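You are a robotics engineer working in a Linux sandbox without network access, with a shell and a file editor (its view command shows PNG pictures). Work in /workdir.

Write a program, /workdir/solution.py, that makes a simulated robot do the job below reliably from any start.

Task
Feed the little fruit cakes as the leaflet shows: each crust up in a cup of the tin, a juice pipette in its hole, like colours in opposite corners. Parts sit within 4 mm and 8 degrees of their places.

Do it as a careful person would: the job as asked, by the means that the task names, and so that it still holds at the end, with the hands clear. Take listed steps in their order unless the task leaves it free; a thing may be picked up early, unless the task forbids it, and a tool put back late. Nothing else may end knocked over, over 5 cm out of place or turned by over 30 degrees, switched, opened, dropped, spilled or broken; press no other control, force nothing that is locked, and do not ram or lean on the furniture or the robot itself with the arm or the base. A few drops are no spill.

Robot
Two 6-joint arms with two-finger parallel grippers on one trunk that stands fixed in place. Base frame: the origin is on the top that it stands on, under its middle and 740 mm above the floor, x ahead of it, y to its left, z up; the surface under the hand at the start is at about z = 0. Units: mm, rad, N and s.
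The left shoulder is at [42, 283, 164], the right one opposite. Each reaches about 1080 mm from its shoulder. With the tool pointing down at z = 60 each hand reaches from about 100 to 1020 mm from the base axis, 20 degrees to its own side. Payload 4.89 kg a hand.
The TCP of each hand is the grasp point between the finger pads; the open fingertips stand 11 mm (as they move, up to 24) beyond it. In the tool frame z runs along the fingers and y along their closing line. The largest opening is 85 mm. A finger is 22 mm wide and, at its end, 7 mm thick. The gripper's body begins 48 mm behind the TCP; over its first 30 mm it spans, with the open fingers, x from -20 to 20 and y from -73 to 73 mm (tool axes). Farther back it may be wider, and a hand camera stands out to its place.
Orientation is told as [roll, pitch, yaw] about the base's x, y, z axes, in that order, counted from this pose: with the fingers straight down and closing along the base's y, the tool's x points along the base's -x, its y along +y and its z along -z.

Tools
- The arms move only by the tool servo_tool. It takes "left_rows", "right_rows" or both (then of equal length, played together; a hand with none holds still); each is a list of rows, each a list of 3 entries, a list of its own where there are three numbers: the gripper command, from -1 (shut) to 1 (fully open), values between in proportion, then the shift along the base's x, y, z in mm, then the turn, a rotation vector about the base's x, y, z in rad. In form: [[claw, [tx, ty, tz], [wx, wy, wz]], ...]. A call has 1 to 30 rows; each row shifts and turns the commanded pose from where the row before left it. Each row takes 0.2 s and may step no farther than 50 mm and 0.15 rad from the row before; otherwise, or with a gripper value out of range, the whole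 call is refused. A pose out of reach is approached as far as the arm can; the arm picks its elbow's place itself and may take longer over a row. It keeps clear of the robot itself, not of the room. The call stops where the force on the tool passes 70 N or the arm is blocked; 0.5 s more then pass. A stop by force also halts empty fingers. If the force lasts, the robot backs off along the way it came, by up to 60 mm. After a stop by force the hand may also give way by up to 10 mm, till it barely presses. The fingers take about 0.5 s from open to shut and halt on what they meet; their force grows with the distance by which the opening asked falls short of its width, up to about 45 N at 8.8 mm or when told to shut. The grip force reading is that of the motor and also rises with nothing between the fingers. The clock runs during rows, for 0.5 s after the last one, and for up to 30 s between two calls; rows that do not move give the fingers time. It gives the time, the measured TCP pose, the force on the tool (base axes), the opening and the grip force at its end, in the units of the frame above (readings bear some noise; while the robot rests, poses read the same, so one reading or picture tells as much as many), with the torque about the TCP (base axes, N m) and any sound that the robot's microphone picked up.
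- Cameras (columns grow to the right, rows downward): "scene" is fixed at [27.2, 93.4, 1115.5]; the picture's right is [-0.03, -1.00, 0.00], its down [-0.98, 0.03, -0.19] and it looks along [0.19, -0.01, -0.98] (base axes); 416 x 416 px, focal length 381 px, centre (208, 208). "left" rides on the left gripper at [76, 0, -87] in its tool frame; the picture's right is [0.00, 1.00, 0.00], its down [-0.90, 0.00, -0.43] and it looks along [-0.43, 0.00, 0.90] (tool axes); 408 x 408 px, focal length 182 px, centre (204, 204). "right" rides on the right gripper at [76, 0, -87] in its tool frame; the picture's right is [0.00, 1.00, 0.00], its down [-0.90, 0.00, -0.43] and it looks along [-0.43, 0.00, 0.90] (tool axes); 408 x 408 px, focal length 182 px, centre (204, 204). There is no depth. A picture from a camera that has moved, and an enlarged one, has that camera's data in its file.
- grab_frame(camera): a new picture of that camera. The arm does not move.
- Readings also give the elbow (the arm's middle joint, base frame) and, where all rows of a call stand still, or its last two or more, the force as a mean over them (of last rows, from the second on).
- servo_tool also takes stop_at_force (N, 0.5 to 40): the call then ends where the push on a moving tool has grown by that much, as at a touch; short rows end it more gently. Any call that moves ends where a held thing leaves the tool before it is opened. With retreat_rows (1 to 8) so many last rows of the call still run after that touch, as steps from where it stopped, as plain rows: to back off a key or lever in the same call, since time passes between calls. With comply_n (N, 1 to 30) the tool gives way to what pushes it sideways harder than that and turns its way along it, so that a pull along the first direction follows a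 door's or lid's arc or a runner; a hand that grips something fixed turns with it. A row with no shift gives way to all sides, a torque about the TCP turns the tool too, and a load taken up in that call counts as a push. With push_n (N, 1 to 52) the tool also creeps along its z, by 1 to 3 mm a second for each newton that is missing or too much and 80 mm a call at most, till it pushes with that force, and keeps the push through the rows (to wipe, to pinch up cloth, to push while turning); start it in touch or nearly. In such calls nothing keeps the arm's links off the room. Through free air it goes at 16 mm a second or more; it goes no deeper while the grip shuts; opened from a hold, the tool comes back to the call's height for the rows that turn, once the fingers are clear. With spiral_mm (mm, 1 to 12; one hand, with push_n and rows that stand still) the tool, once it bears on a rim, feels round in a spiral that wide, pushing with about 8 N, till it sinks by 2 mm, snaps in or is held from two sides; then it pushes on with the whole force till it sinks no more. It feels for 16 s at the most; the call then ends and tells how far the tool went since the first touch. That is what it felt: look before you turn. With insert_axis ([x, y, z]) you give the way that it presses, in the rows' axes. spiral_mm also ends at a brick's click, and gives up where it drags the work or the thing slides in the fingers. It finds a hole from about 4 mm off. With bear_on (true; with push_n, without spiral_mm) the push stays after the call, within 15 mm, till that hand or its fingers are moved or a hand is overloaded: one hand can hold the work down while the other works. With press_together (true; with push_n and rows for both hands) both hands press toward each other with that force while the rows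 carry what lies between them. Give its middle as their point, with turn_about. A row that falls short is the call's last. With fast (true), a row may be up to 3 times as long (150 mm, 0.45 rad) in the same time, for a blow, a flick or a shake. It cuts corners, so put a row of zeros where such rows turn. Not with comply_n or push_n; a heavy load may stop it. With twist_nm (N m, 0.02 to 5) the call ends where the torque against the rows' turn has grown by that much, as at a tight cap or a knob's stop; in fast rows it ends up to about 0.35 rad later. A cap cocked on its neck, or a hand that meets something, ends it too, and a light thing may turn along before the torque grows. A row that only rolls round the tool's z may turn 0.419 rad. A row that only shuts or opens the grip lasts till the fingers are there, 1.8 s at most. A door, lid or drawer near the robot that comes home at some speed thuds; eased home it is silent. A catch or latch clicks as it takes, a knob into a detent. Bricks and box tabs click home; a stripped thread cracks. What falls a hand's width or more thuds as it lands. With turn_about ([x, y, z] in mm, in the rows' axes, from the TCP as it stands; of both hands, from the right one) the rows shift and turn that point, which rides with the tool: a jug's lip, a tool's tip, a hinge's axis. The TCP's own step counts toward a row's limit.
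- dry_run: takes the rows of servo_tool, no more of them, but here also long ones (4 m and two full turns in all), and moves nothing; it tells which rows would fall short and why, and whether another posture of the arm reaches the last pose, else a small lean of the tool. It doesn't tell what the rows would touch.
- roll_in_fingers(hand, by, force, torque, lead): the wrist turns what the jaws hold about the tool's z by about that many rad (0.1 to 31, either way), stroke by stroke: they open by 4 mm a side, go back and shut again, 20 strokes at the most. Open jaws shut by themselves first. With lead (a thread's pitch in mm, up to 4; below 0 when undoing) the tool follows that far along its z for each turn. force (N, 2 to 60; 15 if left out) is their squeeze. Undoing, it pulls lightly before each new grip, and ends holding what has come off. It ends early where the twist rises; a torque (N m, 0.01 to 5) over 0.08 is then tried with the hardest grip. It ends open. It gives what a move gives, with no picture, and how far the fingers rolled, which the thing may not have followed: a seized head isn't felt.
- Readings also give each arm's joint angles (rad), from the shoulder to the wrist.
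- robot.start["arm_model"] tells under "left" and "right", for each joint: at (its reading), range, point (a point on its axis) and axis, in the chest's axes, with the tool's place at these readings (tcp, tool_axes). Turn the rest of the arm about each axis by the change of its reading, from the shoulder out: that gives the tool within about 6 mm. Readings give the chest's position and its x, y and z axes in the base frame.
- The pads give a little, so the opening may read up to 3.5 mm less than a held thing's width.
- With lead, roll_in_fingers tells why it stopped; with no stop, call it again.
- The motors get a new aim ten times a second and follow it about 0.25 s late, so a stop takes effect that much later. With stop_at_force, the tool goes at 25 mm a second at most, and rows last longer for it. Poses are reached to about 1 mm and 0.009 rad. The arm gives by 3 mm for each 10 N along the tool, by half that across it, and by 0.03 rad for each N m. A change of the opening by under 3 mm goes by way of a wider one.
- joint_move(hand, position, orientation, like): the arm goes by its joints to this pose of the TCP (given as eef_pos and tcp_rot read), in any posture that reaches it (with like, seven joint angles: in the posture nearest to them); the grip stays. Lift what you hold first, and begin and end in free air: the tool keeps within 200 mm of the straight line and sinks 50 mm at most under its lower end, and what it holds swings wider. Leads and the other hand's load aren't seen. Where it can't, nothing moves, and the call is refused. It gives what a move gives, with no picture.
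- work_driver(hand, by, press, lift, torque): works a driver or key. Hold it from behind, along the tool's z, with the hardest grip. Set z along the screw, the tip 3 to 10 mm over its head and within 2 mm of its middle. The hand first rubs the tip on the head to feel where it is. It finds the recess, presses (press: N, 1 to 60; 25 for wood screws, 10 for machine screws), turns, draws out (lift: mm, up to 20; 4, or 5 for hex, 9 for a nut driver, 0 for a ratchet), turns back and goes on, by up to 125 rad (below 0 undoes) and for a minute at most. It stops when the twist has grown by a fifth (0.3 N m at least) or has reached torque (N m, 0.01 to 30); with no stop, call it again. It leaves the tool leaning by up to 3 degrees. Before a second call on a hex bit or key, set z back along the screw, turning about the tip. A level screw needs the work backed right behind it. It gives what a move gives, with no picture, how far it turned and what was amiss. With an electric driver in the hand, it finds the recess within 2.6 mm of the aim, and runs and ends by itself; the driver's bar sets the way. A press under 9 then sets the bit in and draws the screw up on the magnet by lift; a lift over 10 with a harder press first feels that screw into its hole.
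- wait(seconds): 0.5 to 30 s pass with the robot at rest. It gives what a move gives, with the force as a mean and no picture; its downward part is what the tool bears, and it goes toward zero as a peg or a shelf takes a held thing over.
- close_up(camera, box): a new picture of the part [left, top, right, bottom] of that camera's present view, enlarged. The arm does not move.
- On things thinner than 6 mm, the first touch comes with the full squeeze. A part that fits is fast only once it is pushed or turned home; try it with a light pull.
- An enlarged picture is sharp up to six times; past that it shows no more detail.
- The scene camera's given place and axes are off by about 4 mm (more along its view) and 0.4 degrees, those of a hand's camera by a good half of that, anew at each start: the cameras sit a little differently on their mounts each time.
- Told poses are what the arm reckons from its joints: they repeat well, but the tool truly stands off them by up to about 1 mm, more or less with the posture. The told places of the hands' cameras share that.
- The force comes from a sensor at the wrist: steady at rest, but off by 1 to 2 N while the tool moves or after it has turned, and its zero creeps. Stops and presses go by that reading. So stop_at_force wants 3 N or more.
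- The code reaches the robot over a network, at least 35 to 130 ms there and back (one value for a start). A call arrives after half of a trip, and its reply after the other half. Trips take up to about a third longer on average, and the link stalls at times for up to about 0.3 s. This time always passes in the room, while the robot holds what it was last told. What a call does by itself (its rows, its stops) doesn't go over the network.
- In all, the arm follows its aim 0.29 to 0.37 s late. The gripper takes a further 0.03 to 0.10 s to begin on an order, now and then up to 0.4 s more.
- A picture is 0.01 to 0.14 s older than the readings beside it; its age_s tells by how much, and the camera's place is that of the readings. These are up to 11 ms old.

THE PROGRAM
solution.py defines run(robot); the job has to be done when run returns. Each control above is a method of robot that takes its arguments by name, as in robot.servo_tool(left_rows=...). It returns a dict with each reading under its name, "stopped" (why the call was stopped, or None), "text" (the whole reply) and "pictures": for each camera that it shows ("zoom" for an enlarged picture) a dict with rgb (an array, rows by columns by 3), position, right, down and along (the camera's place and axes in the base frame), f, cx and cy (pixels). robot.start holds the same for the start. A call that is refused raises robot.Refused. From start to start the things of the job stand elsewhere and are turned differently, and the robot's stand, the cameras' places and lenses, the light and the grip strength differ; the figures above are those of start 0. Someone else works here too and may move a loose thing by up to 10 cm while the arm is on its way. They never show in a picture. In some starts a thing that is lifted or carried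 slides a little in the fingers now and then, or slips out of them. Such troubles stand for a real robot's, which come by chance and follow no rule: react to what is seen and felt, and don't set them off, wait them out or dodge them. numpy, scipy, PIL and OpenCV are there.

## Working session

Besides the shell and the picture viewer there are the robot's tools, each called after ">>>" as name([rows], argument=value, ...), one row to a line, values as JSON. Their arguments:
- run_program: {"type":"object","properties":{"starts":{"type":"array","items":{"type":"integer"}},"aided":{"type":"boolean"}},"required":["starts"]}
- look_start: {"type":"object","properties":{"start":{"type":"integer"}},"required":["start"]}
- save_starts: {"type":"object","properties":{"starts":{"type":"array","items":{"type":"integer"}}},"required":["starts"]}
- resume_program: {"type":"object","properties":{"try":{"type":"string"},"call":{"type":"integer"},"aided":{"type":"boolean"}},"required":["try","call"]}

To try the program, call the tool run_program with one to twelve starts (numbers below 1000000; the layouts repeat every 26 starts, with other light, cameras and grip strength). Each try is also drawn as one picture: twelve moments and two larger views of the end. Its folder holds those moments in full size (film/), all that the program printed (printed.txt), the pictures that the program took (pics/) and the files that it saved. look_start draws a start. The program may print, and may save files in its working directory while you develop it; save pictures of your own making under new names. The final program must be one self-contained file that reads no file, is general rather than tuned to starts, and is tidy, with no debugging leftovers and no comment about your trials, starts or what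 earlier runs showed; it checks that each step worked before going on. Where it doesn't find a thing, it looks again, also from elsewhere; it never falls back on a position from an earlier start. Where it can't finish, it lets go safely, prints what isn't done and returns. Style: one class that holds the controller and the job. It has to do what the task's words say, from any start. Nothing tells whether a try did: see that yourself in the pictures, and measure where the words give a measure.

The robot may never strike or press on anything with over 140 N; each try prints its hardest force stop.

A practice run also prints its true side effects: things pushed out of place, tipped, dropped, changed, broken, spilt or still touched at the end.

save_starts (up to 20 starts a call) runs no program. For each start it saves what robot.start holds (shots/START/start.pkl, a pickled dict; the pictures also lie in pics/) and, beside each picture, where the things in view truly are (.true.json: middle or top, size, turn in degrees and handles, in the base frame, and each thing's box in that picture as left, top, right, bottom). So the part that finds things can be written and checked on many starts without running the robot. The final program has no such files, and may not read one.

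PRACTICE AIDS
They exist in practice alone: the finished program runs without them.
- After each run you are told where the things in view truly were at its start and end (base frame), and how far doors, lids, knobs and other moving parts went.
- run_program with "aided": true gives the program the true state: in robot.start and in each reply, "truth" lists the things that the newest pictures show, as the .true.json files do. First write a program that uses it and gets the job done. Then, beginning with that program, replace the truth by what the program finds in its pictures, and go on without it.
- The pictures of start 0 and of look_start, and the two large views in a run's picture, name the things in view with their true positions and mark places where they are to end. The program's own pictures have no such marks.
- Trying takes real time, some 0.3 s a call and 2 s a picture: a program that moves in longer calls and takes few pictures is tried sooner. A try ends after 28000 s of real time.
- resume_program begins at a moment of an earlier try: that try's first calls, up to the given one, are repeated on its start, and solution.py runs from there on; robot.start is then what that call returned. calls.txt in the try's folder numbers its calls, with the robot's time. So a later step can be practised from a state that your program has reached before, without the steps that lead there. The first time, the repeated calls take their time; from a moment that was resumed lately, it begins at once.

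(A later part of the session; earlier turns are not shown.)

>>> run_program(starts=[1001,2002,3003,4005,5006,6007,7008,8009,9010,10011,11012,12013])

```text
start 1001: the program ran to its end; ended at 402 s after 247 calls; force stops 0; side effects: none; picture: runs/026_start1001/film.png
truly, at the start (base frame, mm): four cup tin middle [153.0, 93.0, 14.0], turned -87.0 degrees; little fruit cake middle [346.0, 155.0, 25.0], turned 77.0 degrees; apple juice pipette middle [247.0, -101.0, 37.0], turned -78.0 degrees; little fruit cake middle [287.0, 261.0, 43.0], turned 82.0 degrees; grape juice pipette middle [291.0, -91.0, 37.0], turned -78.0 degrees; little fruit cake middle [290.0, 387.0, 43.0], turned 28.0 degrees; apple juice pipette middle [376.0, -71.0, 37.0], turned -78.0 degrees; little fruit cake middle [385.0, 24.0, 25.0], turned -47.0 degrees; grape juice pipette middle [333.0, -82.0, 37.0], turned -78.0 degrees; cake feeding leaflet middle [583.0, 58.0, 133.0], turned -102.0 degrees; pipette rack middle [313.0, -86.0, 15.0], turned -78.0 degrees
truly, at the end (base frame, mm): four cup tin middle [153.0, 93.0, 14.0], turned -87.0 degrees; little fruit cake middle [192.0, 137.0, 27.0], turned 62.0 degrees; apple juice pipette middle [107.0, 132.0, 55.0], turned -78.0 degrees; little fruit cake middle [113.0, 47.0, 27.0], turned -8.0 degrees; grape juice pipette middle [192.0, 137.0, 55.0], turned -62.0 degrees; little fruit cake middle [108.0, 132.0, 27.0], turned -62.0 degrees; apple juice pipette middle [196.0, 53.0, 55.0], turned -78.0 degrees; little fruit cake middle [197.0, 53.0, 27.0], turned -62.0 degrees; grape juice pipette middle [114.0, 48.0, 55.0], turned -93.0 degrees
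Done: four cakes in the tin, each with its pipette.

start 2002: the program ran to its end; ended at 492 s after 297 calls; force stops 0; side effects: none; picture: runs/026_start2002/film.png
truly, at the start (base frame, mm): four cup tin middle [325.0, 124.0, 14.0], turned -83.0 degrees; little fruit cake middle [175.0, 154.0, 25.0], turned -127.0 degrees; little fruit cake middle [413.0, 306.0, 26.0], turned -109.0 degrees; apple juice pipette middle [316.0, -40.0, 37.0], turned -94.0 degrees; little fruit cake middle [299.0, 484.0, 33.0], turned 117.0 degrees; cake feeding leaflet middle [597.0, 172.0, 133.0], turned -88.0 degrees; pipette rack middle [250.0, -37.0, 15.0], turned -94.0 degrees
truly, at the end (base frame, mm): four cup tin middle [325.0, 124.0, 14.0], turned -83.0 degrees; little fruit cake middle [279.0, 161.0, 27.0], turned -48.0 degrees; apple juice pipette middle [373.0, 87.0, 55.0], turned -64.0 degrees; little fruit cake middle [373.0, 87.0, 27.0], turned -112.0 degrees; grape juice pipette middle [290.0, 76.0, 55.0], turned -78.0 degrees; little fruit cake middle [289.0, 76.0, 27.0], turned -62.0 degrees; apple juice pipette middle [279.0, 161.0, 55.0], turned -79.0 degrees; little fruit cake middle [363.0, 171.0, 27.0], turned 29.0 degrees; grape juice pipette middle [363.0, 171.0, 55.0], turned -63.0 degrees
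Done: four cakes in the tin, each with its pipette.

start 3003: the program ran to its end; ended at 429 s after 292 calls; force stops 0; side effects: none; picture: runs/026_start3003/film.png
truly, at the start (base frame, mm): four cup tin middle [153.0, 93.0, 14.0], turned -87.0 degrees; little fruit cake middle [346.0, 155.0, 25.0], turned 77.0 degrees; apple juice pipette middle [247.0, -101.0, 37.0], turned -78.0 degrees; grape juice pipette middle [291.0, -91.0, 37.0], turned -78.0 degrees; little fruit cake middle [290.0, 387.0, 43.0], turned 28.0 degrees; apple juice pipette middle [376.0, -71.0, 37.0], turned -78.0 degrees; little fruit cake middle [385.0, 24.0, 25.0], turned -47.0 degrees; grape juice pipette middle [333.0, -82.0, 37.0], turned -78.0 degrees; cake feeding leaflet middle [583.0, 58.0, 133.0], turned -102.0 degrees; cooling board middle [240.0, 338.0, 9.0], turned -123.0 degrees
truly, at the end (base frame, mm): four cup tin middle [153.0, 93.0, 14.0], turned -87.0 degrees; little fruit cake middle [192.0, 136.0, 27.0], turned 62.0 degrees; apple juice pipette middle [109.0, 132.0, 55.0], turned -79.0 degrees; little fruit cake middle [113.0, 49.0, 27.0], turned 30.0 degrees; grape juice pipette middle [192.0, 137.0, 55.0], turned -63.0 degrees; little fruit cake middle [109.0, 133.0, 27.0], turned -47.0 degrees; apple juice pipette middle [197.0, 52.0, 55.0], turned -77.0 degrees; little fruit cake middle [198.0, 52.0, 27.0], turned -62.0 degrees; grape juice pipette middle [114.0, 49.0, 55.0], turned -109.0 degrees
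Looking again: the cake has moved.
Done: four cakes in the tin, each with its pipette.

start 4005: the program ran to its end; ended at 430 s after 272 calls; force stops 0; side effects: none; picture: runs/026_start4005/film.png
truly, at the start (base frame, mm): four cup tin middle [306.0, -21.0, 14.0], turned -88.0 degrees; little fruit cake middle [106.0, -96.0, 25.0], turned 78.0 degrees; little fruit cake middle [123.0, 147.0, 25.0], turned 9.0 degrees; apple juice pipette middle [356.0, -170.0, 37.0], turned -86.0 degrees; little fruit cake middle [447.0, 298.0, 26.0], turned -83.0 degrees; cake feeding leaflet middle [556.0, -69.0, 133.0], turned -86.0 degrees; pipette rack middle [290.0, -176.0, 15.0], turned -86.0 degrees
truly, at the end (base frame, mm): four cup tin middle [306.0, -21.0, 14.0], turned -88.0 degrees; little fruit cake middle [347.0, 24.0, 27.0], turned -66.0 degrees; apple juice pipette middle [261.0, 20.0, 55.0], turned -71.0 degrees; little fruit cake middle [349.0, -62.0, 27.0], turned 108.0 degrees; grape juice pipette middle [265.0, -65.0, 55.0], turned -70.0 degrees; little fruit cake middle [266.0, -65.0, 27.0], turned 69.0 degrees; apple juice pipette middle [349.0, -63.0, 55.0], turned -71.0 degrees; little fruit cake middle [261.0, 20.0, 27.0], turned -59.0 degrees; grape juice pipette middle [347.0, 24.0, 55.0], turned -71.0 degrees
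Done: four cakes in the tin, each with its pipette.

start 5006: the program ran to its end; ended at 462 s after 286 calls; force stops 0; side effects: none; picture: runs/026_start5006/film.png
truly, at the start (base frame, mm): four cup tin middle [354.0, 133.0, 14.0], turned -171.0 degrees; little fruit cake middle [222.0, 480.0, 26.0], turned 39.0 degrees; apple juice pipette middle [284.0, -61.0, 37.0], turned -78.0 degrees; little fruit cake middle [154.0, 281.0, 25.0], turned -116.0 degrees; grape juice pipette middle [327.0, -52.0, 37.0], turned -78.0 degrees; little fruit cake middle [204.0, 114.0, 25.0], turned 86.0 degrees; apple juice pipette middle [413.0, -32.0, 37.0], turned -78.0 degrees; little fruit cake middle [210.0, 191.0, 25.0], turned -88.0 degrees; grape juice pipette middle [370.0, -42.0, 37.0], turned -78.0 degrees; cake feeding leaflet middle [606.0, 96.0, 133.0], turned -89.0 degrees; cooling board middle [356.0, 350.0, 9.0], turned -90.0 degrees; pipette rack middle [349.0, -46.0, 15.0], turned -78.0 degrees
truly, at the end (base frame, mm): four cup tin middle [354.0, 133.0, 14.0], turned -171.0 degrees; little fruit cake middle [305.0, 168.0, 27.0], turned 67.0 degrees; apple juice pipette middle [404.0, 98.0, 55.0], turned -47.0 degrees; little fruit cake middle [319.0, 84.0, 27.0], turned 139.0 degrees; grape juice pipette middle [319.0, 84.0, 55.0], turned -64.0 degrees; little fruit cake middle [404.0, 98.0, 27.0], turned 97.0 degrees; apple juice pipette middle [305.0, 168.0, 55.0], turned -63.0 degrees; little fruit cake middle [390.0, 182.0, 27.0], turned -75.0 degrees; grape juice pipette middle [390.0, 182.0, 55.0], turned -48.0 degrees
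Done: four cakes in the tin, each with its pipette.

start 6007: the program ran to its end; ended at 429 s after 269 calls; force stops 0; side effects: none; picture: runs/026_start6007/film.png
truly, at the start (base frame, mm): four cup tin middle [306.0, -21.0, 14.0], turned -88.0 degrees; little fruit cake middle [290.0, 239.0, 43.0], turned -36.0 degrees; little fruit cake middle [106.0, -96.0, 25.0], turned 78.0 degrees; little fruit cake middle [123.0, 147.0, 25.0], turned 9.0 degrees; apple juice pipette middle [356.0, -170.0, 37.0], turned -86.0 degrees; little fruit cake middle [447.0, 298.0, 26.0], turned -83.0 degrees; cake feeding leaflet middle [556.0, -69.0, 133.0], turned -86.0 degrees; cooling board middle [299.0, 216.0, 9.0], turned -83.0 degrees
truly, at the end (base frame, mm): four cup tin middle [306.0, -21.0, 14.0], turned -88.0 degrees; little fruit cake middle [346.0, 24.0, 27.0], turned -50.0 degrees; apple juice pipette middle [262.0, 18.0, 55.0], turned -71.0 degrees; little fruit cake middle [349.0, -60.0, 27.0], turned 108.0 degrees; grape juice pipette middle [264.0, -66.0, 55.0], turned -71.0 degrees; little fruit cake middle [265.0, -65.0, 27.0], turned 69.0 degrees; apple juice pipette middle [349.0, -60.0, 55.0], turned -72.0 degrees; little fruit cake middle [262.0, 19.0, 27.0], turned -59.0 degrees; grape juice pipette middle [346.0, 24.0, 55.0], turned -71.0 degrees
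Done: four cakes in the tin, each with its pipette.

start 7008: the program ran to its end; ended at 456 s after 281 calls; force stops 0; side effects: none; picture: runs/026_start7008/film.png
truly, at the start (base frame, mm): four cup tin middle [354.0, 133.0, 14.0], turned -171.0 degrees; little fruit cake middle [222.0, 480.0, 26.0], turned 39.0 degrees; apple juice pipette middle [284.0, -61.0, 37.0], turned -78.0 degrees; little fruit cake middle [154.0, 281.0, 25.0], turned -116.0 degrees; grape juice pipette middle [327.0, -52.0, 37.0], turned -78.0 degrees; little fruit cake middle [204.0, 114.0, 25.0], turned 86.0 degrees; apple juice pipette middle [413.0, -32.0, 37.0], turned -78.0 degrees; little fruit cake middle [210.0, 191.0, 25.0], turned -88.0 degrees; grape juice pipette middle [370.0, -42.0, 37.0], turned -78.0 degrees; cake feeding leaflet middle [606.0, 96.0, 133.0], turned -89.0 degrees; pipette rack middle [349.0, -46.0, 15.0], turned -78.0 degrees; cooling board middle [356.0, 350.0, 9.0], turned -90.0 degrees
truly, at the end (base frame, mm): four cup tin middle [354.0, 133.0, 14.0], turned -171.0 degrees; little fruit cake middle [306.0, 167.0, 27.0], turned 80.0 degrees; apple juice pipette middle [403.0, 99.0, 55.0], turned -48.0 degrees; little fruit cake middle [319.0, 84.0, 27.0], turned 139.0 degrees; grape juice pipette middle [319.0, 84.0, 55.0], turned -63.0 degrees; little fruit cake middle [402.0, 99.0, 27.0], turned 101.0 degrees; apple juice pipette middle [307.0, 167.0, 55.0], turned -64.0 degrees; little fruit cake middle [389.0, 183.0, 27.0], turned -74.0 degrees; grape juice pipette middle [390.0, 182.0, 55.0], turned -47.0 degrees
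Done: four cakes in the tin, each with its pipette.

start 8009: the program ran to its end; ended at 445 s after 269 calls; force stops 0; side effects: none; picture: runs/026_start8009/film.png
truly, at the start (base frame, mm): four cup tin middle [306.0, -21.0, 14.0], turned -88.0 degrees; little fruit cake middle [290.0, 239.0, 43.0], turned -36.0 degrees; little fruit cake middle [106.0, -96.0, 25.0], turned 78.0 degrees; grape juice pipette middle [268.0, -178.0, 37.0], turned -86.0 degrees; little fruit cake middle [123.0, 147.0, 25.0], turned 9.0 degrees; apple juice pipette middle [356.0, -170.0, 37.0], turned -86.0 degrees; little fruit cake middle [447.0, 298.0, 26.0], turned -83.0 degrees; grape juice pipette middle [311.0, -175.0, 37.0], turned -86.0 degrees; cake feeding leaflet middle [556.0, -69.0, 133.0], turned -86.0 degrees; cooling board middle [299.0, 216.0, 9.0], turned -83.0 degrees; pipette rack middle [290.0, -176.0, 15.0], turned -86.0 degrees
truly, at the end (base frame, mm): four cup tin middle [306.0, -21.0, 14.0], turned -88.0 degrees; little fruit cake middle [346.0, 23.0, 27.0], turned -51.0 degrees; apple juice pipette middle [261.0, 19.0, 55.0], turned -70.0 degrees; little fruit cake middle [351.0, -61.0, 27.0], turned 107.0 degrees; grape juice pipette middle [265.0, -64.0, 55.0], turned -71.0 degrees; little fruit cake middle [265.0, -65.0, 27.0], turned 83.0 degrees; apple juice pipette middle [352.0, -61.0, 55.0], turned -70.0 degrees; little fruit cake middle [262.0, 19.0, 27.0], turned -59.0 degrees; grape juice pipette middle [346.0, 23.0, 55.0], turned -70.0 degrees
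Done: four cakes in the tin, each with its pipette.

start 9010: the program ran to its end; ended at 438 s after 274 calls; force stops 0; side effects: none; picture: runs/026_start9010/film.png
truly, at the start (base frame, mm): four cup tin middle [354.0, 133.0, 14.0], turned -171.0 degrees; little fruit cake middle [222.0, 480.0, 26.0], turned 39.0 degrees; apple juice pipette middle [284.0, -61.0, 37.0], turned -78.0 degrees; little fruit cake middle [154.0, 281.0, 25.0], turned -116.0 degrees; grape juice pipette middle [327.0, -52.0, 37.0], turned -78.0 degrees; little fruit cake middle [204.0, 114.0, 25.0], turned 86.0 degrees; apple juice pipette middle [413.0, -32.0, 37.0], turned -78.0 degrees; little fruit cake middle [210.0, 191.0, 25.0], turned -88.0 degrees; grape juice pipette middle [370.0, -42.0, 37.0], turned -78.0 degrees; cake feeding leaflet middle [606.0, 96.0, 133.0], turned -89.0 degrees; pipette rack middle [349.0, -46.0, 15.0], turned -78.0 degrees; cooling board middle [356.0, 350.0, 9.0], turned -90.0 degrees
truly, at the end (base frame, mm): four cup tin middle [354.0, 133.0, 14.0], turned -171.0 degrees; little fruit cake middle [305.0, 167.0, 27.0], turned 61.0 degrees; apple juice pipette middle [402.0, 98.0, 55.0], turned -47.0 degrees; little fruit cake middle [319.0, 84.0, 27.0], turned 139.0 degrees; grape juice pipette middle [320.0, 85.0, 55.0], turned -64.0 degrees; little fruit cake middle [402.0, 98.0, 27.0], turned 102.0 degrees; apple juice pipette middle [306.0, 167.0, 55.0], turned -64.0 degrees; little fruit cake middle [388.0, 181.0, 27.0], turned -74.0 degrees; grape juice pipette middle [388.0, 181.0, 55.0], turned -47.0 degrees
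Done: four cakes in the tin, each with its pipette.

start 10011: the program ran to its end; ended at 438 s after 270 calls; force stops 0; side effects: none; picture: runs/026_start10011/film.png
truly, at the start (base frame, mm): four cup tin middle [306.0, -21.0, 14.0], turned -88.0 degrees; little fruit cake middle [290.0, 239.0, 43.0], turned -36.0 degrees; apple juice pipette middle [224.0, -181.0, 37.0], turned -86.0 degrees; little fruit cake middle [106.0, -96.0, 25.0], turned 78.0 degrees; grape juice pipette middle [268.0, -178.0, 37.0], turned -86.0 degrees; little fruit cake middle [123.0, 147.0, 25.0], turned 9.0 degrees; apple juice pipette middle [356.0, -170.0, 37.0], turned -86.0 degrees; little fruit cake middle [447.0, 298.0, 26.0], turned -83.0 degrees; grape juice pipette middle [311.0, -175.0, 37.0], turned -86.0 degrees; cake feeding leaflet middle [556.0, -69.0, 133.0], turned -86.0 degrees; pipette rack middle [290.0, -176.0, 15.0], turned -86.0 degrees
truly, at the end (base frame, mm): four cup tin middle [306.0, -21.0, 14.0], turned -88.0 degrees; little fruit cake middle [346.0, 23.0, 27.0], turned -36.0 degrees; apple juice pipette middle [262.0, 19.0, 55.0], turned -70.0 degrees; little fruit cake middle [350.0, -61.0, 27.0], turned 107.0 degrees; grape juice pipette middle [266.0, -65.0, 55.0], turned -73.0 degrees; little fruit cake middle [266.0, -65.0, 27.0], turned 83.0 degrees; apple juice pipette middle [350.0, -61.0, 55.0], turned -71.0 degrees; little fruit cake middle [262.0, 20.0, 27.0], turned -59.0 degrees; grape juice pipette middle [346.0, 23.0, 55.0], turned -71.0 degrees
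Done: four cakes in the tin, each with its pipette.

start 11012: the program ran to its end; ended at 513 s after 318 calls; force stops 0; side effects: none; picture: runs/026_start11012/film.png
truly, at the start (base frame, mm): four cup tin middle [354.0, 133.0, 14.0], turned -171.0 degrees; little fruit cake middle [222.0, 480.0, 26.0], turned 39.0 degrees; apple juice pipette middle [284.0, -61.0, 37.0], turned -78.0 degrees; little fruit cake middle [154.0, 281.0, 25.0], turned -116.0 degrees; grape juice pipette middle [327.0, -52.0, 37.0], turned -78.0 degrees; little fruit cake middle [204.0, 114.0, 25.0], turned 86.0 degrees; apple juice pipette middle [413.0, -32.0, 37.0], turned -78.0 degrees; little fruit cake middle [210.0, 191.0, 25.0], turned -88.0 degrees; grape juice pipette middle [370.0, -42.0, 37.0], turned -78.0 degrees; cake feeding leaflet middle [606.0, 96.0, 133.0], turned -89.0 degrees; cooling board middle [356.0, 350.0, 9.0], turned -90.0 degrees; pipette rack middle [349.0, -46.0, 15.0], turned -78.0 degrees
truly, at the end (base frame, mm): four cup tin middle [354.0, 133.0, 14.0], turned -171.0 degrees; little fruit cake middle [305.0, 167.0, 27.0], turned 71.0 degrees; apple juice pipette middle [402.0, 96.0, 55.0], turned -48.0 degrees; little fruit cake middle [319.0, 84.0, 27.0], turned 148.0 degrees; grape juice pipette middle [319.0, 84.0, 55.0], turned -61.0 degrees; little fruit cake middle [402.0, 97.0, 27.0], turned 101.0 degrees; apple juice pipette middle [305.0, 167.0, 55.0], turned -62.0 degrees; little fruit cake middle [388.0, 180.0, 27.0], turned -74.0 degrees; grape juice pipette middle [388.0, 181.0, 55.0], turned -48.0 degrees
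Looking again: the cake slipped out of the fingers.
Done: four cakes in the tin, each with its pipette.

start 12013: the program ran to its end; ended at 429 s after 268 calls; force stops 0; side effects: none; picture: runs/026_start12013/film.png
truly, at the start (base frame, mm): four cup tin middle [306.0, -21.0, 14.0], turned -88.0 degrees; grape juice pipette middle [268.0, -178.0, 37.0], turned -86.0 degrees; little fruit cake middle [123.0, 147.0, 25.0], turned 9.0 degrees; apple juice pipette middle [356.0, -170.0, 37.0], turned -86.0 degrees; little fruit cake middle [447.0, 298.0, 26.0], turned -83.0 degrees; grape juice pipette middle [311.0, -175.0, 37.0], turned -86.0 degrees; cake feeding leaflet middle [556.0, -69.0, 133.0], turned -86.0 degrees; pipette rack middle [290.0, -176.0, 15.0], turned -86.0 degrees
truly, at the end (base frame, mm): four cup tin middle [306.0, -21.0, 14.0], turned -88.0 degrees; little fruit cake middle [346.0, 24.0, 27.0], turned -42.0 degrees; apple juice pipette middle [261.0, 18.0, 55.0], turned -71.0 degrees; little fruit cake middle [350.0, -62.0, 27.0], turned 108.0 degrees; grape juice pipette middle [266.0, -65.0, 55.0], turned -71.0 degrees; little fruit cake middle [265.0, -65.0, 27.0], turned 73.0 degrees; apple juice pipette middle [351.0, -62.0, 55.0], turned -73.0 degrees; little fruit cake middle [261.0, 19.0, 27.0], turned -59.0 degrees; grape juice pipette middle [346.0, 23.0, 55.0], turned -69.0 degrees
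Done: four cakes in the tin, each with its pipette.
```

>>> run_program(starts=[520002,520003,520004,520005,520006,520007,520008,520009,520010,520011,520012,520015])

```text
start 520002: the program ran to its end; ended at 444 s after 287 calls; force stops 0; side effects: none; picture: runs/027_start520002/film.png
truly, at the start (base frame, mm): four cup tin middle [242.0, 28.0, 14.0], turned -79.0 degrees; little fruit cake middle [363.0, 285.0, 43.0], turned 150.0 degrees; apple juice pipette middle [203.0, -172.0, 37.0], turned -78.0 degrees; little fruit cake middle [407.0, 110.0, 25.0], turned -102.0 degrees; grape juice pipette middle [246.0, -163.0, 37.0], turned -78.0 degrees; little fruit cake middle [181.0, 283.0, 25.0], turned 125.0 degrees; apple juice pipette middle [332.0, -142.0, 37.0], turned -78.0 degrees; little fruit cake middle [272.0, 375.0, 25.0], turned -120.0 degrees; grape juice pipette middle [289.0, -153.0, 37.0], turned -78.0 degrees; cake feeding leaflet middle [601.0, 38.0, 133.0], turned -86.0 degrees; pipette rack middle [268.0, -157.0, 15.0], turned -78.0 degrees
truly, at the end (base frame, mm): four cup tin middle [242.0, 28.0, 14.0], turned -79.0 degrees; little fruit cake middle [276.0, 77.0, 27.0], turned 105.0 degrees; apple juice pipette middle [194.0, 61.0, 55.0], turned -165.0 degrees; little fruit cake middle [292.0, -6.0, 27.0], turned -115.0 degrees; grape juice pipette middle [209.0, -23.0, 55.0], turned -78.0 degrees; little fruit cake middle [209.0, -23.0, 27.0], turned -24.0 degrees; apple juice pipette middle [292.0, -6.0, 55.0], turned -85.0 degrees; little fruit cake middle [194.0, 61.0, 27.0], turned 44.0 degrees; grape juice pipette middle [276.0, 77.0, 55.0], turned -64.0 degrees
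Looking again: the cake has moved.
Done: four cakes in the tin, each with its pipette.

start 520003: the program ran to its end; ended at 499 s after 310 calls; force stops 0; side effects: none; picture: runs/027_start520003/film.png
truly, at the start (base frame, mm): four cup tin middle [287.0, 25.0, 14.0], turned -92.0 degrees; little fruit cake middle [182.0, 342.0, 33.0], turned 119.0 degrees; apple juice pipette middle [140.0, -172.0, 37.0], turned -69.0 degrees; little fruit cake middle [131.0, 205.0, 43.0], turned -6.0 degrees; grape juice pipette middle [182.0, -157.0, 37.0], turned -69.0 degrees; little fruit cake middle [-2.0, 255.0, 25.0], turned -72.0 degrees; apple juice pipette middle [264.0, -124.0, 37.0], turned -69.0 degrees; little fruit cake middle [267.0, 315.0, 25.0], turned 88.0 degrees; grape juice pipette middle [223.0, -141.0, 37.0], turned -69.0 degrees; cake feeding leaflet middle [530.0, 122.0, 133.0], turned -101.0 degrees
truly, at the end (base frame, mm): four cup tin middle [287.0, 25.0, 14.0], turned -92.0 degrees; little fruit cake middle [243.0, -17.0, 27.0], turned -105.0 degrees; apple juice pipette middle [328.0, -19.0, 55.0], turned -70.0 degrees; little fruit cake middle [328.0, -19.0, 27.0], turned 66.0 degrees; grape juice pipette middle [243.0, -16.0, 55.0], turned -53.0 degrees; little fruit cake middle [246.0, 68.0, 27.0], turned -112.0 degrees; apple juice pipette middle [246.0, 68.0, 55.0], turned -55.0 degrees; little fruit cake middle [330.0, 66.0, 27.0], turned 44.0 degrees; grape juice pipette middle [330.0, 66.0, 55.0], turned -54.0 degrees
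Done: four cakes in the tin, each with its pipette.

start 520004: the program ran to its end; ended at 401 s after 252 calls; force stops 0; side effects: none; picture: runs/027_start520004/film.png
truly, at the start (base frame, mm): four cup tin middle [288.0, 64.0, 14.0], turned -94.0 degrees; little fruit cake middle [232.0, 387.0, 25.0], turned -113.0 degrees; apple juice pipette middle [226.0, -84.0, 37.0], turned -102.0 degrees; little fruit cake middle [253.0, 299.0, 43.0], turned 40.0 degrees; grape juice pipette middle [269.0, -93.0, 37.0], turned -102.0 degrees; little fruit cake middle [150.0, 150.0, 25.0], turned 172.0 degrees; apple juice pipette middle [356.0, -110.0, 37.0], turned -102.0 degrees; little fruit cake middle [345.0, 417.0, 25.0], turned 78.0 degrees; grape juice pipette middle [312.0, -102.0, 37.0], turned -102.0 degrees; cake feeding leaflet middle [543.0, 119.0, 133.0], turned -95.0 degrees; cooling board middle [316.0, 266.0, 9.0], turned -91.0 degrees
truly, at the end (base frame, mm): four cup tin middle [288.0, 64.0, 14.0], turned -94.0 degrees; little fruit cake middle [243.0, 25.0, 27.0], turned 7.0 degrees; apple juice pipette middle [248.0, 108.0, 55.0], turned -87.0 degrees; little fruit cake middle [332.0, 104.0, 27.0], turned 10.0 degrees; grape juice pipette middle [243.0, 25.0, 55.0], turned -87.0 degrees; little fruit cake middle [326.0, 20.0, 27.0], turned 172.0 degrees; apple juice pipette middle [327.0, 20.0, 55.0], turned -87.0 degrees; little fruit cake middle [249.0, 108.0, 27.0], turned 17.0 degrees; grape juice pipette middle [331.0, 104.0, 55.0], turned -86.0 degrees
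Done: four cakes in the tin, each with its pipette.

start 520005: the program ran to its end; ended at 391 s after 250 calls; force stops 0; side effects: none; picture: runs/027_start520005/film.png
truly, at the start (base frame, mm): four cup tin middle [312.0, 8.0, 14.0], turned -88.0 degrees; little fruit cake middle [174.0, 281.0, 43.0], turned 100.0 degrees; apple juice pipette middle [151.0, -125.0, 37.0], turned -97.0 degrees; little fruit cake middle [272.0, 202.0, 43.0], turned 64.0 degrees; grape juice pipette middle [195.0, -131.0, 37.0], turned -97.0 degrees; little fruit cake middle [281.0, 333.0, 33.0], turned -52.0 degrees; apple juice pipette middle [283.0, -141.0, 37.0], turned -97.0 degrees; little fruit cake middle [158.0, 42.0, 25.0], turned 97.0 degrees; grape juice pipette middle [239.0, -137.0, 37.0], turned -97.0 degrees; cake feeding leaflet middle [564.0, 54.0, 133.0], turned -90.0 degrees
truly, at the end (base frame, mm): four cup tin middle [312.0, 8.0, 14.0], turned -88.0 degrees; little fruit cake middle [272.0, -35.0, 27.0], turned -50.0 degrees; apple juice pipette middle [356.0, -33.0, 55.0], turned -66.0 degrees; little fruit cake middle [352.0, 52.0, 27.0], turned 48.0 degrees; grape juice pipette middle [271.0, -35.0, 55.0], turned -83.0 degrees; little fruit cake middle [269.0, 48.0, 27.0], turned 129.0 degrees; apple juice pipette middle [269.0, 48.0, 55.0], turned -93.0 degrees; little fruit cake middle [356.0, -32.0, 27.0], turned 112.0 degrees; grape juice pipette middle [351.0, 52.0, 55.0], turned -68.0 degrees
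Done: four cakes in the tin, each with its pipette.

start 520006: the program ran to its end; ended at 386 s after 246 calls; force stops 0; side effects: none; picture: runs/027_start520006/film.png
truly, at the start (base frame, mm): four cup tin middle [354.0, -24.0, 14.0], turned -87.0 degrees; little fruit cake middle [335.0, 129.0, 26.0], turned 95.0 degrees; apple juice pipette middle [269.0, -189.0, 37.0], turned -76.0 degrees; little fruit cake middle [178.0, 1.0, 25.0], turned -73.0 degrees; grape juice pipette middle [312.0, -178.0, 37.0], turned -76.0 degrees; little fruit cake middle [166.0, -119.0, 25.0], turned 70.0 degrees; apple juice pipette middle [398.0, -156.0, 37.0], turned -76.0 degrees; little fruit cake middle [273.0, 272.0, 43.0], turned -144.0 degrees; grape juice pipette middle [355.0, -168.0, 37.0], turned -76.0 degrees; cake feeding leaflet middle [585.0, 79.0, 133.0], turned -96.0 degrees
truly, at the end (base frame, mm): four cup tin middle [354.0, -24.0, 14.0], turned -87.0 degrees; little fruit cake middle [310.0, 16.0, 27.0], turned -13.0 degrees; apple juice pipette middle [397.0, -65.0, 55.0], turned -62.0 degrees; little fruit cake middle [394.0, 20.0, 27.0], turned -59.0 degrees; grape juice pipette middle [314.0, -67.0, 55.0], turned -62.0 degrees; little fruit cake middle [398.0, -64.0, 27.0], turned 100.0 degrees; apple juice pipette middle [310.0, 16.0, 55.0], turned -96.0 degrees; little fruit cake middle [314.0, -68.0, 27.0], turned 171.0 degrees; grape juice pipette middle [394.0, 20.0, 55.0], turned -61.0 degrees
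Done: four cakes in the tin, each with its pipette.

start 520007: the program ran to its end; ended at 407 s after 263 calls; force stops 0; side effects: none; picture: runs/027_start520007/film.png
truly, at the start (base frame, mm): four cup tin middle [336.0, 32.0, 14.0], turned -97.0 degrees; little fruit cake middle [194.0, 239.0, 25.0], turned 51.0 degrees; apple juice pipette middle [208.0, -181.0, 37.0], turned -74.0 degrees; little fruit cake middle [177.0, 21.0, 25.0], turned 69.0 degrees; grape juice pipette middle [251.0, -169.0, 37.0], turned -74.0 degrees; little fruit cake middle [407.0, 281.0, 43.0], turned -31.0 degrees; apple juice pipette middle [335.0, -143.0, 37.0], turned -74.0 degrees; little fruit cake middle [217.0, 363.0, 25.0], turned -4.0 degrees; grape juice pipette middle [293.0, -157.0, 37.0], turned -74.0 degrees; cake feeding leaflet middle [601.0, -23.0, 133.0], turned -83.0 degrees; cooling board middle [322.0, 247.0, 9.0], turned -96.0 degrees
truly, at the end (base frame, mm): four cup tin middle [336.0, 32.0, 14.0], turned -97.0 degrees; little fruit cake middle [289.0, -5.0, 27.0], turned 125.0 degrees; apple juice pipette middle [374.0, -15.0, 55.0], turned -59.0 degrees; little fruit cake middle [374.0, -15.0, 27.0], turned 84.0 degrees; grape juice pipette middle [289.0, -6.0, 55.0], turned -44.0 degrees; little fruit cake middle [382.0, 68.0, 27.0], turned -61.0 degrees; apple juice pipette middle [301.0, 78.0, 55.0], turned -59.0 degrees; little fruit cake middle [300.0, 79.0, 27.0], turned 150.0 degrees; grape juice pipette middle [383.0, 67.0, 55.0], turned -59.0 degrees
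Done: four cakes in the tin, each with its pipette.

start 520008: the program ran to its end; ended at 433 s after 276 calls; force stops 0; side effects: none; picture: runs/027_start520008/film.png
truly, at the start (base frame, mm): four cup tin middle [268.0, 34.0, 14.0], turned -95.0 degrees; little fruit cake middle [464.0, 288.0, 26.0], turned -85.0 degrees; apple juice pipette middle [212.0, -124.0, 37.0], turned -105.0 degrees; little fruit cake middle [320.0, 190.0, 43.0], turned -34.0 degrees; grape juice pipette middle [255.0, -135.0, 37.0], turned -105.0 degrees; little fruit cake middle [279.0, 292.0, 43.0], turned 29.0 degrees; apple juice pipette middle [341.0, -156.0, 37.0], turned -105.0 degrees; little fruit cake middle [178.0, 257.0, 25.0], turned 21.0 degrees; grape juice pipette middle [298.0, -146.0, 37.0], turned -105.0 degrees; cake feeding leaflet middle [580.0, 58.0, 133.0], turned -95.0 degrees; cooling board middle [315.0, 235.0, 9.0], turned -90.0 degrees
truly, at the end (base frame, mm): four cup tin middle [268.0, 34.0, 14.0], turned -95.0 degrees; little fruit cake middle [231.0, 79.0, 27.0], turned 126.0 degrees; apple juice pipette middle [231.0, 79.0, 55.0], turned -90.0 degrees; little fruit cake middle [306.0, -12.0, 27.0], turned -63.0 degrees; grape juice pipette middle [313.0, 72.0, 55.0], turned -75.0 degrees; little fruit cake middle [313.0, 72.0, 27.0], turned -1.0 degrees; apple juice pipette middle [306.0, -12.0, 55.0], turned -105.0 degrees; little fruit cake middle [222.0, -5.0, 27.0], turned 111.0 degrees; grape juice pipette middle [223.0, -5.0, 55.0], turned -105.0 degrees
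Done: four cakes in the tin, each with its pipette.

start 520009: the program ran to its end; ended at 411 s after 253 calls; force stops 0; side effects: none; picture: runs/027_start520009/film.png
truly, at the start (base frame, mm): four cup tin middle [349.0, 73.0, 14.0], turned -101.0 degrees; little fruit cake middle [176.0, 86.0, 25.0], turned -15.0 degrees; little fruit cake middle [206.0, 435.0, 25.0], turned 132.0 degrees; little fruit cake middle [366.0, 250.0, 33.0], turned -104.0 degrees; little fruit cake middle [215.0, 302.0, 43.0], turned 94.0 degrees; cake feeding leaflet middle [587.0, 78.0, 133.0], turned -87.0 degrees; cooling board middle [261.0, 309.0, 9.0], turned -99.0 degrees
truly, at the end (base frame, mm): four cup tin middle [349.0, 73.0, 14.0], turned -101.0 degrees; little fruit cake middle [382.0, 23.0, 27.0], turned 0.0 degrees; apple juice pipette middle [315.0, 123.0, 55.0], turned -85.0 degrees; little fruit cake middle [315.0, 122.0, 27.0], turned -168.0 degrees; grape juice pipette middle [300.0, 40.0, 55.0], turned -100.0 degrees; little fruit cake middle [399.0, 105.0, 27.0], turned -111.0 degrees; apple juice pipette middle [382.0, 23.0, 55.0], turned -99.0 degrees; little fruit cake middle [300.0, 40.0, 27.0], turned -177.0 degrees; grape juice pipette middle [399.0, 104.0, 55.0], turned -83.0 degrees
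Done: four cakes in the tin, each with its pipette.

start 520010: the program ran to its end; ended at 463 s after 294 calls; force stops 0; side effects: none; picture: runs/027_start520010/film.png
truly, at the start (base frame, mm): four cup tin middle [312.0, 86.0, 14.0], turned -87.0 degrees; little fruit cake middle [334.0, 495.0, 25.0], turned -137.0 degrees; little fruit cake middle [165.0, 206.0, 25.0], turned -127.0 degrees; little fruit cake middle [313.0, 248.0, 43.0], turned 179.0 degrees; apple juice pipette middle [363.0, -113.0, 37.0], turned -96.0 degrees; little fruit cake middle [436.0, 446.0, 26.0], turned -24.0 degrees; cake feeding leaflet middle [581.0, 23.0, 133.0], turned -100.0 degrees; cooling board middle [336.0, 323.0, 9.0], turned -96.0 degrees
truly, at the end (base frame, mm): four cup tin middle [312.0, 86.0, 14.0], turned -87.0 degrees; little fruit cake middle [269.0, 126.0, 27.0], turned -107.0 degrees; apple juice pipette middle [269.0, 127.0, 55.0], turned -63.0 degrees; little fruit cake middle [353.0, 130.0, 27.0], turned -127.0 degrees; grape juice pipette middle [271.0, 43.0, 55.0], turned -81.0 degrees; little fruit cake middle [357.0, 46.0, 27.0], turned 150.0 degrees; apple juice pipette middle [357.0, 46.0, 55.0], turned -79.0 degrees; little fruit cake middle [272.0, 43.0, 27.0], turned -165.0 degrees; grape juice pipette middle [353.0, 131.0, 55.0], turned -66.0 degrees
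Done: four cakes in the tin, each with its pipette.

start 520011: the program ran to its end; ended at 436 s after 280 calls; force stops 0; side effects: none; picture: runs/027_start520011/film.png
truly, at the start (base frame, mm): four cup tin middle [279.0, 80.0, 14.0], turned 8.0 degrees; little fruit cake middle [107.0, 188.0, 25.0], turned -70.0 degrees; little fruit cake middle [251.0, 258.0, 43.0], turned -19.0 degrees; grape juice pipette middle [290.0, -112.0, 37.0], turned -89.0 degrees; little fruit cake middle [187.0, 372.0, 25.0], turned 151.0 degrees; apple juice pipette middle [378.0, -109.0, 37.0], turned -89.0 degrees; little fruit cake middle [374.0, 479.0, 25.0], turned -97.0 degrees; grape juice pipette middle [334.0, -111.0, 37.0], turned -89.0 degrees; cake feeding leaflet middle [539.0, 109.0, 133.0], turned -96.0 degrees; pipette rack middle [313.0, -111.0, 15.0], turned -89.0 degrees; cooling board middle [297.0, 296.0, 9.0], turned -96.0 degrees
truly, at the end (base frame, mm): four cup tin middle [279.0, 80.0, 14.0], turned 8.0 degrees; little fruit cake middle [314.0, 127.0, 27.0], turned -115.0 degrees; apple juice pipette middle [234.0, 116.0, 55.0], turned -74.0 degrees; little fruit cake middle [325.0, 43.0, 27.0], turned -39.0 degrees; grape juice pipette middle [243.0, 32.0, 55.0], turned -73.0 degrees; little fruit cake middle [243.0, 32.0, 27.0], turned 46.0 degrees; apple juice pipette middle [324.0, 44.0, 55.0], turned -74.0 degrees; little fruit cake middle [233.0, 116.0, 27.0], turned 68.0 degrees; grape juice pipette middle [314.0, 127.0, 55.0], turned -74.0 degrees
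Done: four cakes in the tin, each with its pipette.

start 520012: the program ran to its end; ended at 527 s after 331 calls; force stops 0; side effects: none; picture: runs/027_start520012/film.png
truly, at the start (base frame, mm): four cup tin middle [322.0, 171.0, 14.0], turned 168.0 degrees; little fruit cake middle [381.0, 379.0, 43.0], turned -97.0 degrees; little fruit cake middle [290.0, 352.0, 43.0], turned 28.0 degrees; little fruit cake middle [451.0, 508.0, 26.0], turned 114.0 degrees; cake feeding leaflet middle [575.0, 272.0, 133.0], turned -96.0 degrees; cooling board middle [305.0, 398.0, 9.0], turned -85.0 degrees
truly, at the end (base frame, mm): four cup tin middle [322.0, 171.0, 14.0], turned 168.0 degrees; little fruit cake middle [371.0, 204.0, 27.0], turned -145.0 degrees; apple juice pipette middle [290.0, 220.0, 55.0], turned -46.0 degrees; little fruit cake middle [273.0, 138.0, 27.0], turned -41.0 degrees; grape juice pipette middle [273.0, 139.0, 55.0], turned -63.0 degrees; little fruit cake middle [356.0, 121.0, 27.0], turned -15.0 degrees; apple juice pipette middle [356.0, 121.0, 55.0], turned -62.0 degrees; little fruit cake middle [290.0, 220.0, 27.0], turned -86.0 degrees; grape juice pipette middle [371.0, 204.0, 55.0], turned -62.0 degrees
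Looking again: the cake has moved.
Done: four cakes in the tin, each with its pipette.

start 520015: the program ran to its end; ended at 398 s after 253 calls; force stops 0; side effects: none; picture: runs/027_start520015/film.png
truly, at the start (base frame, mm): four cup tin middle [286.0, 27.0, 14.0], turned -87.0 degrees; little fruit cake middle [309.0, 364.0, 25.0], turned -80.0 degrees; little fruit cake middle [110.0, 94.0, 25.0], turned 107.0 degrees; little fruit cake middle [117.0, 1.0, 25.0], turned -113.0 degrees; apple juice pipette middle [271.0, -200.0, 37.0], turned -126.0 degrees; little fruit cake middle [374.0, 374.0, 26.0], turned -68.0 degrees; cake feeding leaflet middle [519.0, -13.0, 133.0], turned -89.0 degrees; cooling board middle [253.0, 225.0, 9.0], turned -90.0 degrees; pipette rack middle [218.0, -162.0, 15.0], turned -126.0 degrees
truly, at the end (base frame, mm): four cup tin middle [286.0, 27.0, 14.0], turned -87.0 degrees; little fruit cake middle [246.0, -18.0, 27.0], turned 175.0 degrees; apple juice pipette middle [242.0, 65.0, 55.0], turned -95.0 degrees; little fruit cake middle [326.0, 70.0, 27.0], turned 91.0 degrees; grape juice pipette middle [247.0, -18.0, 55.0], turned -156.0 degrees; little fruit cake middle [330.0, -13.0, 27.0], turned -84.0 degrees; apple juice pipette middle [331.0, -14.0, 55.0], turned -111.0 degrees; little fruit cake middle [243.0, 65.0, 27.0], turned 120.0 degrees; grape juice pipette middle [326.0, 70.0, 55.0], turned -156.0 degrees
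Done: four cakes in the tin, each with its pipette.
```

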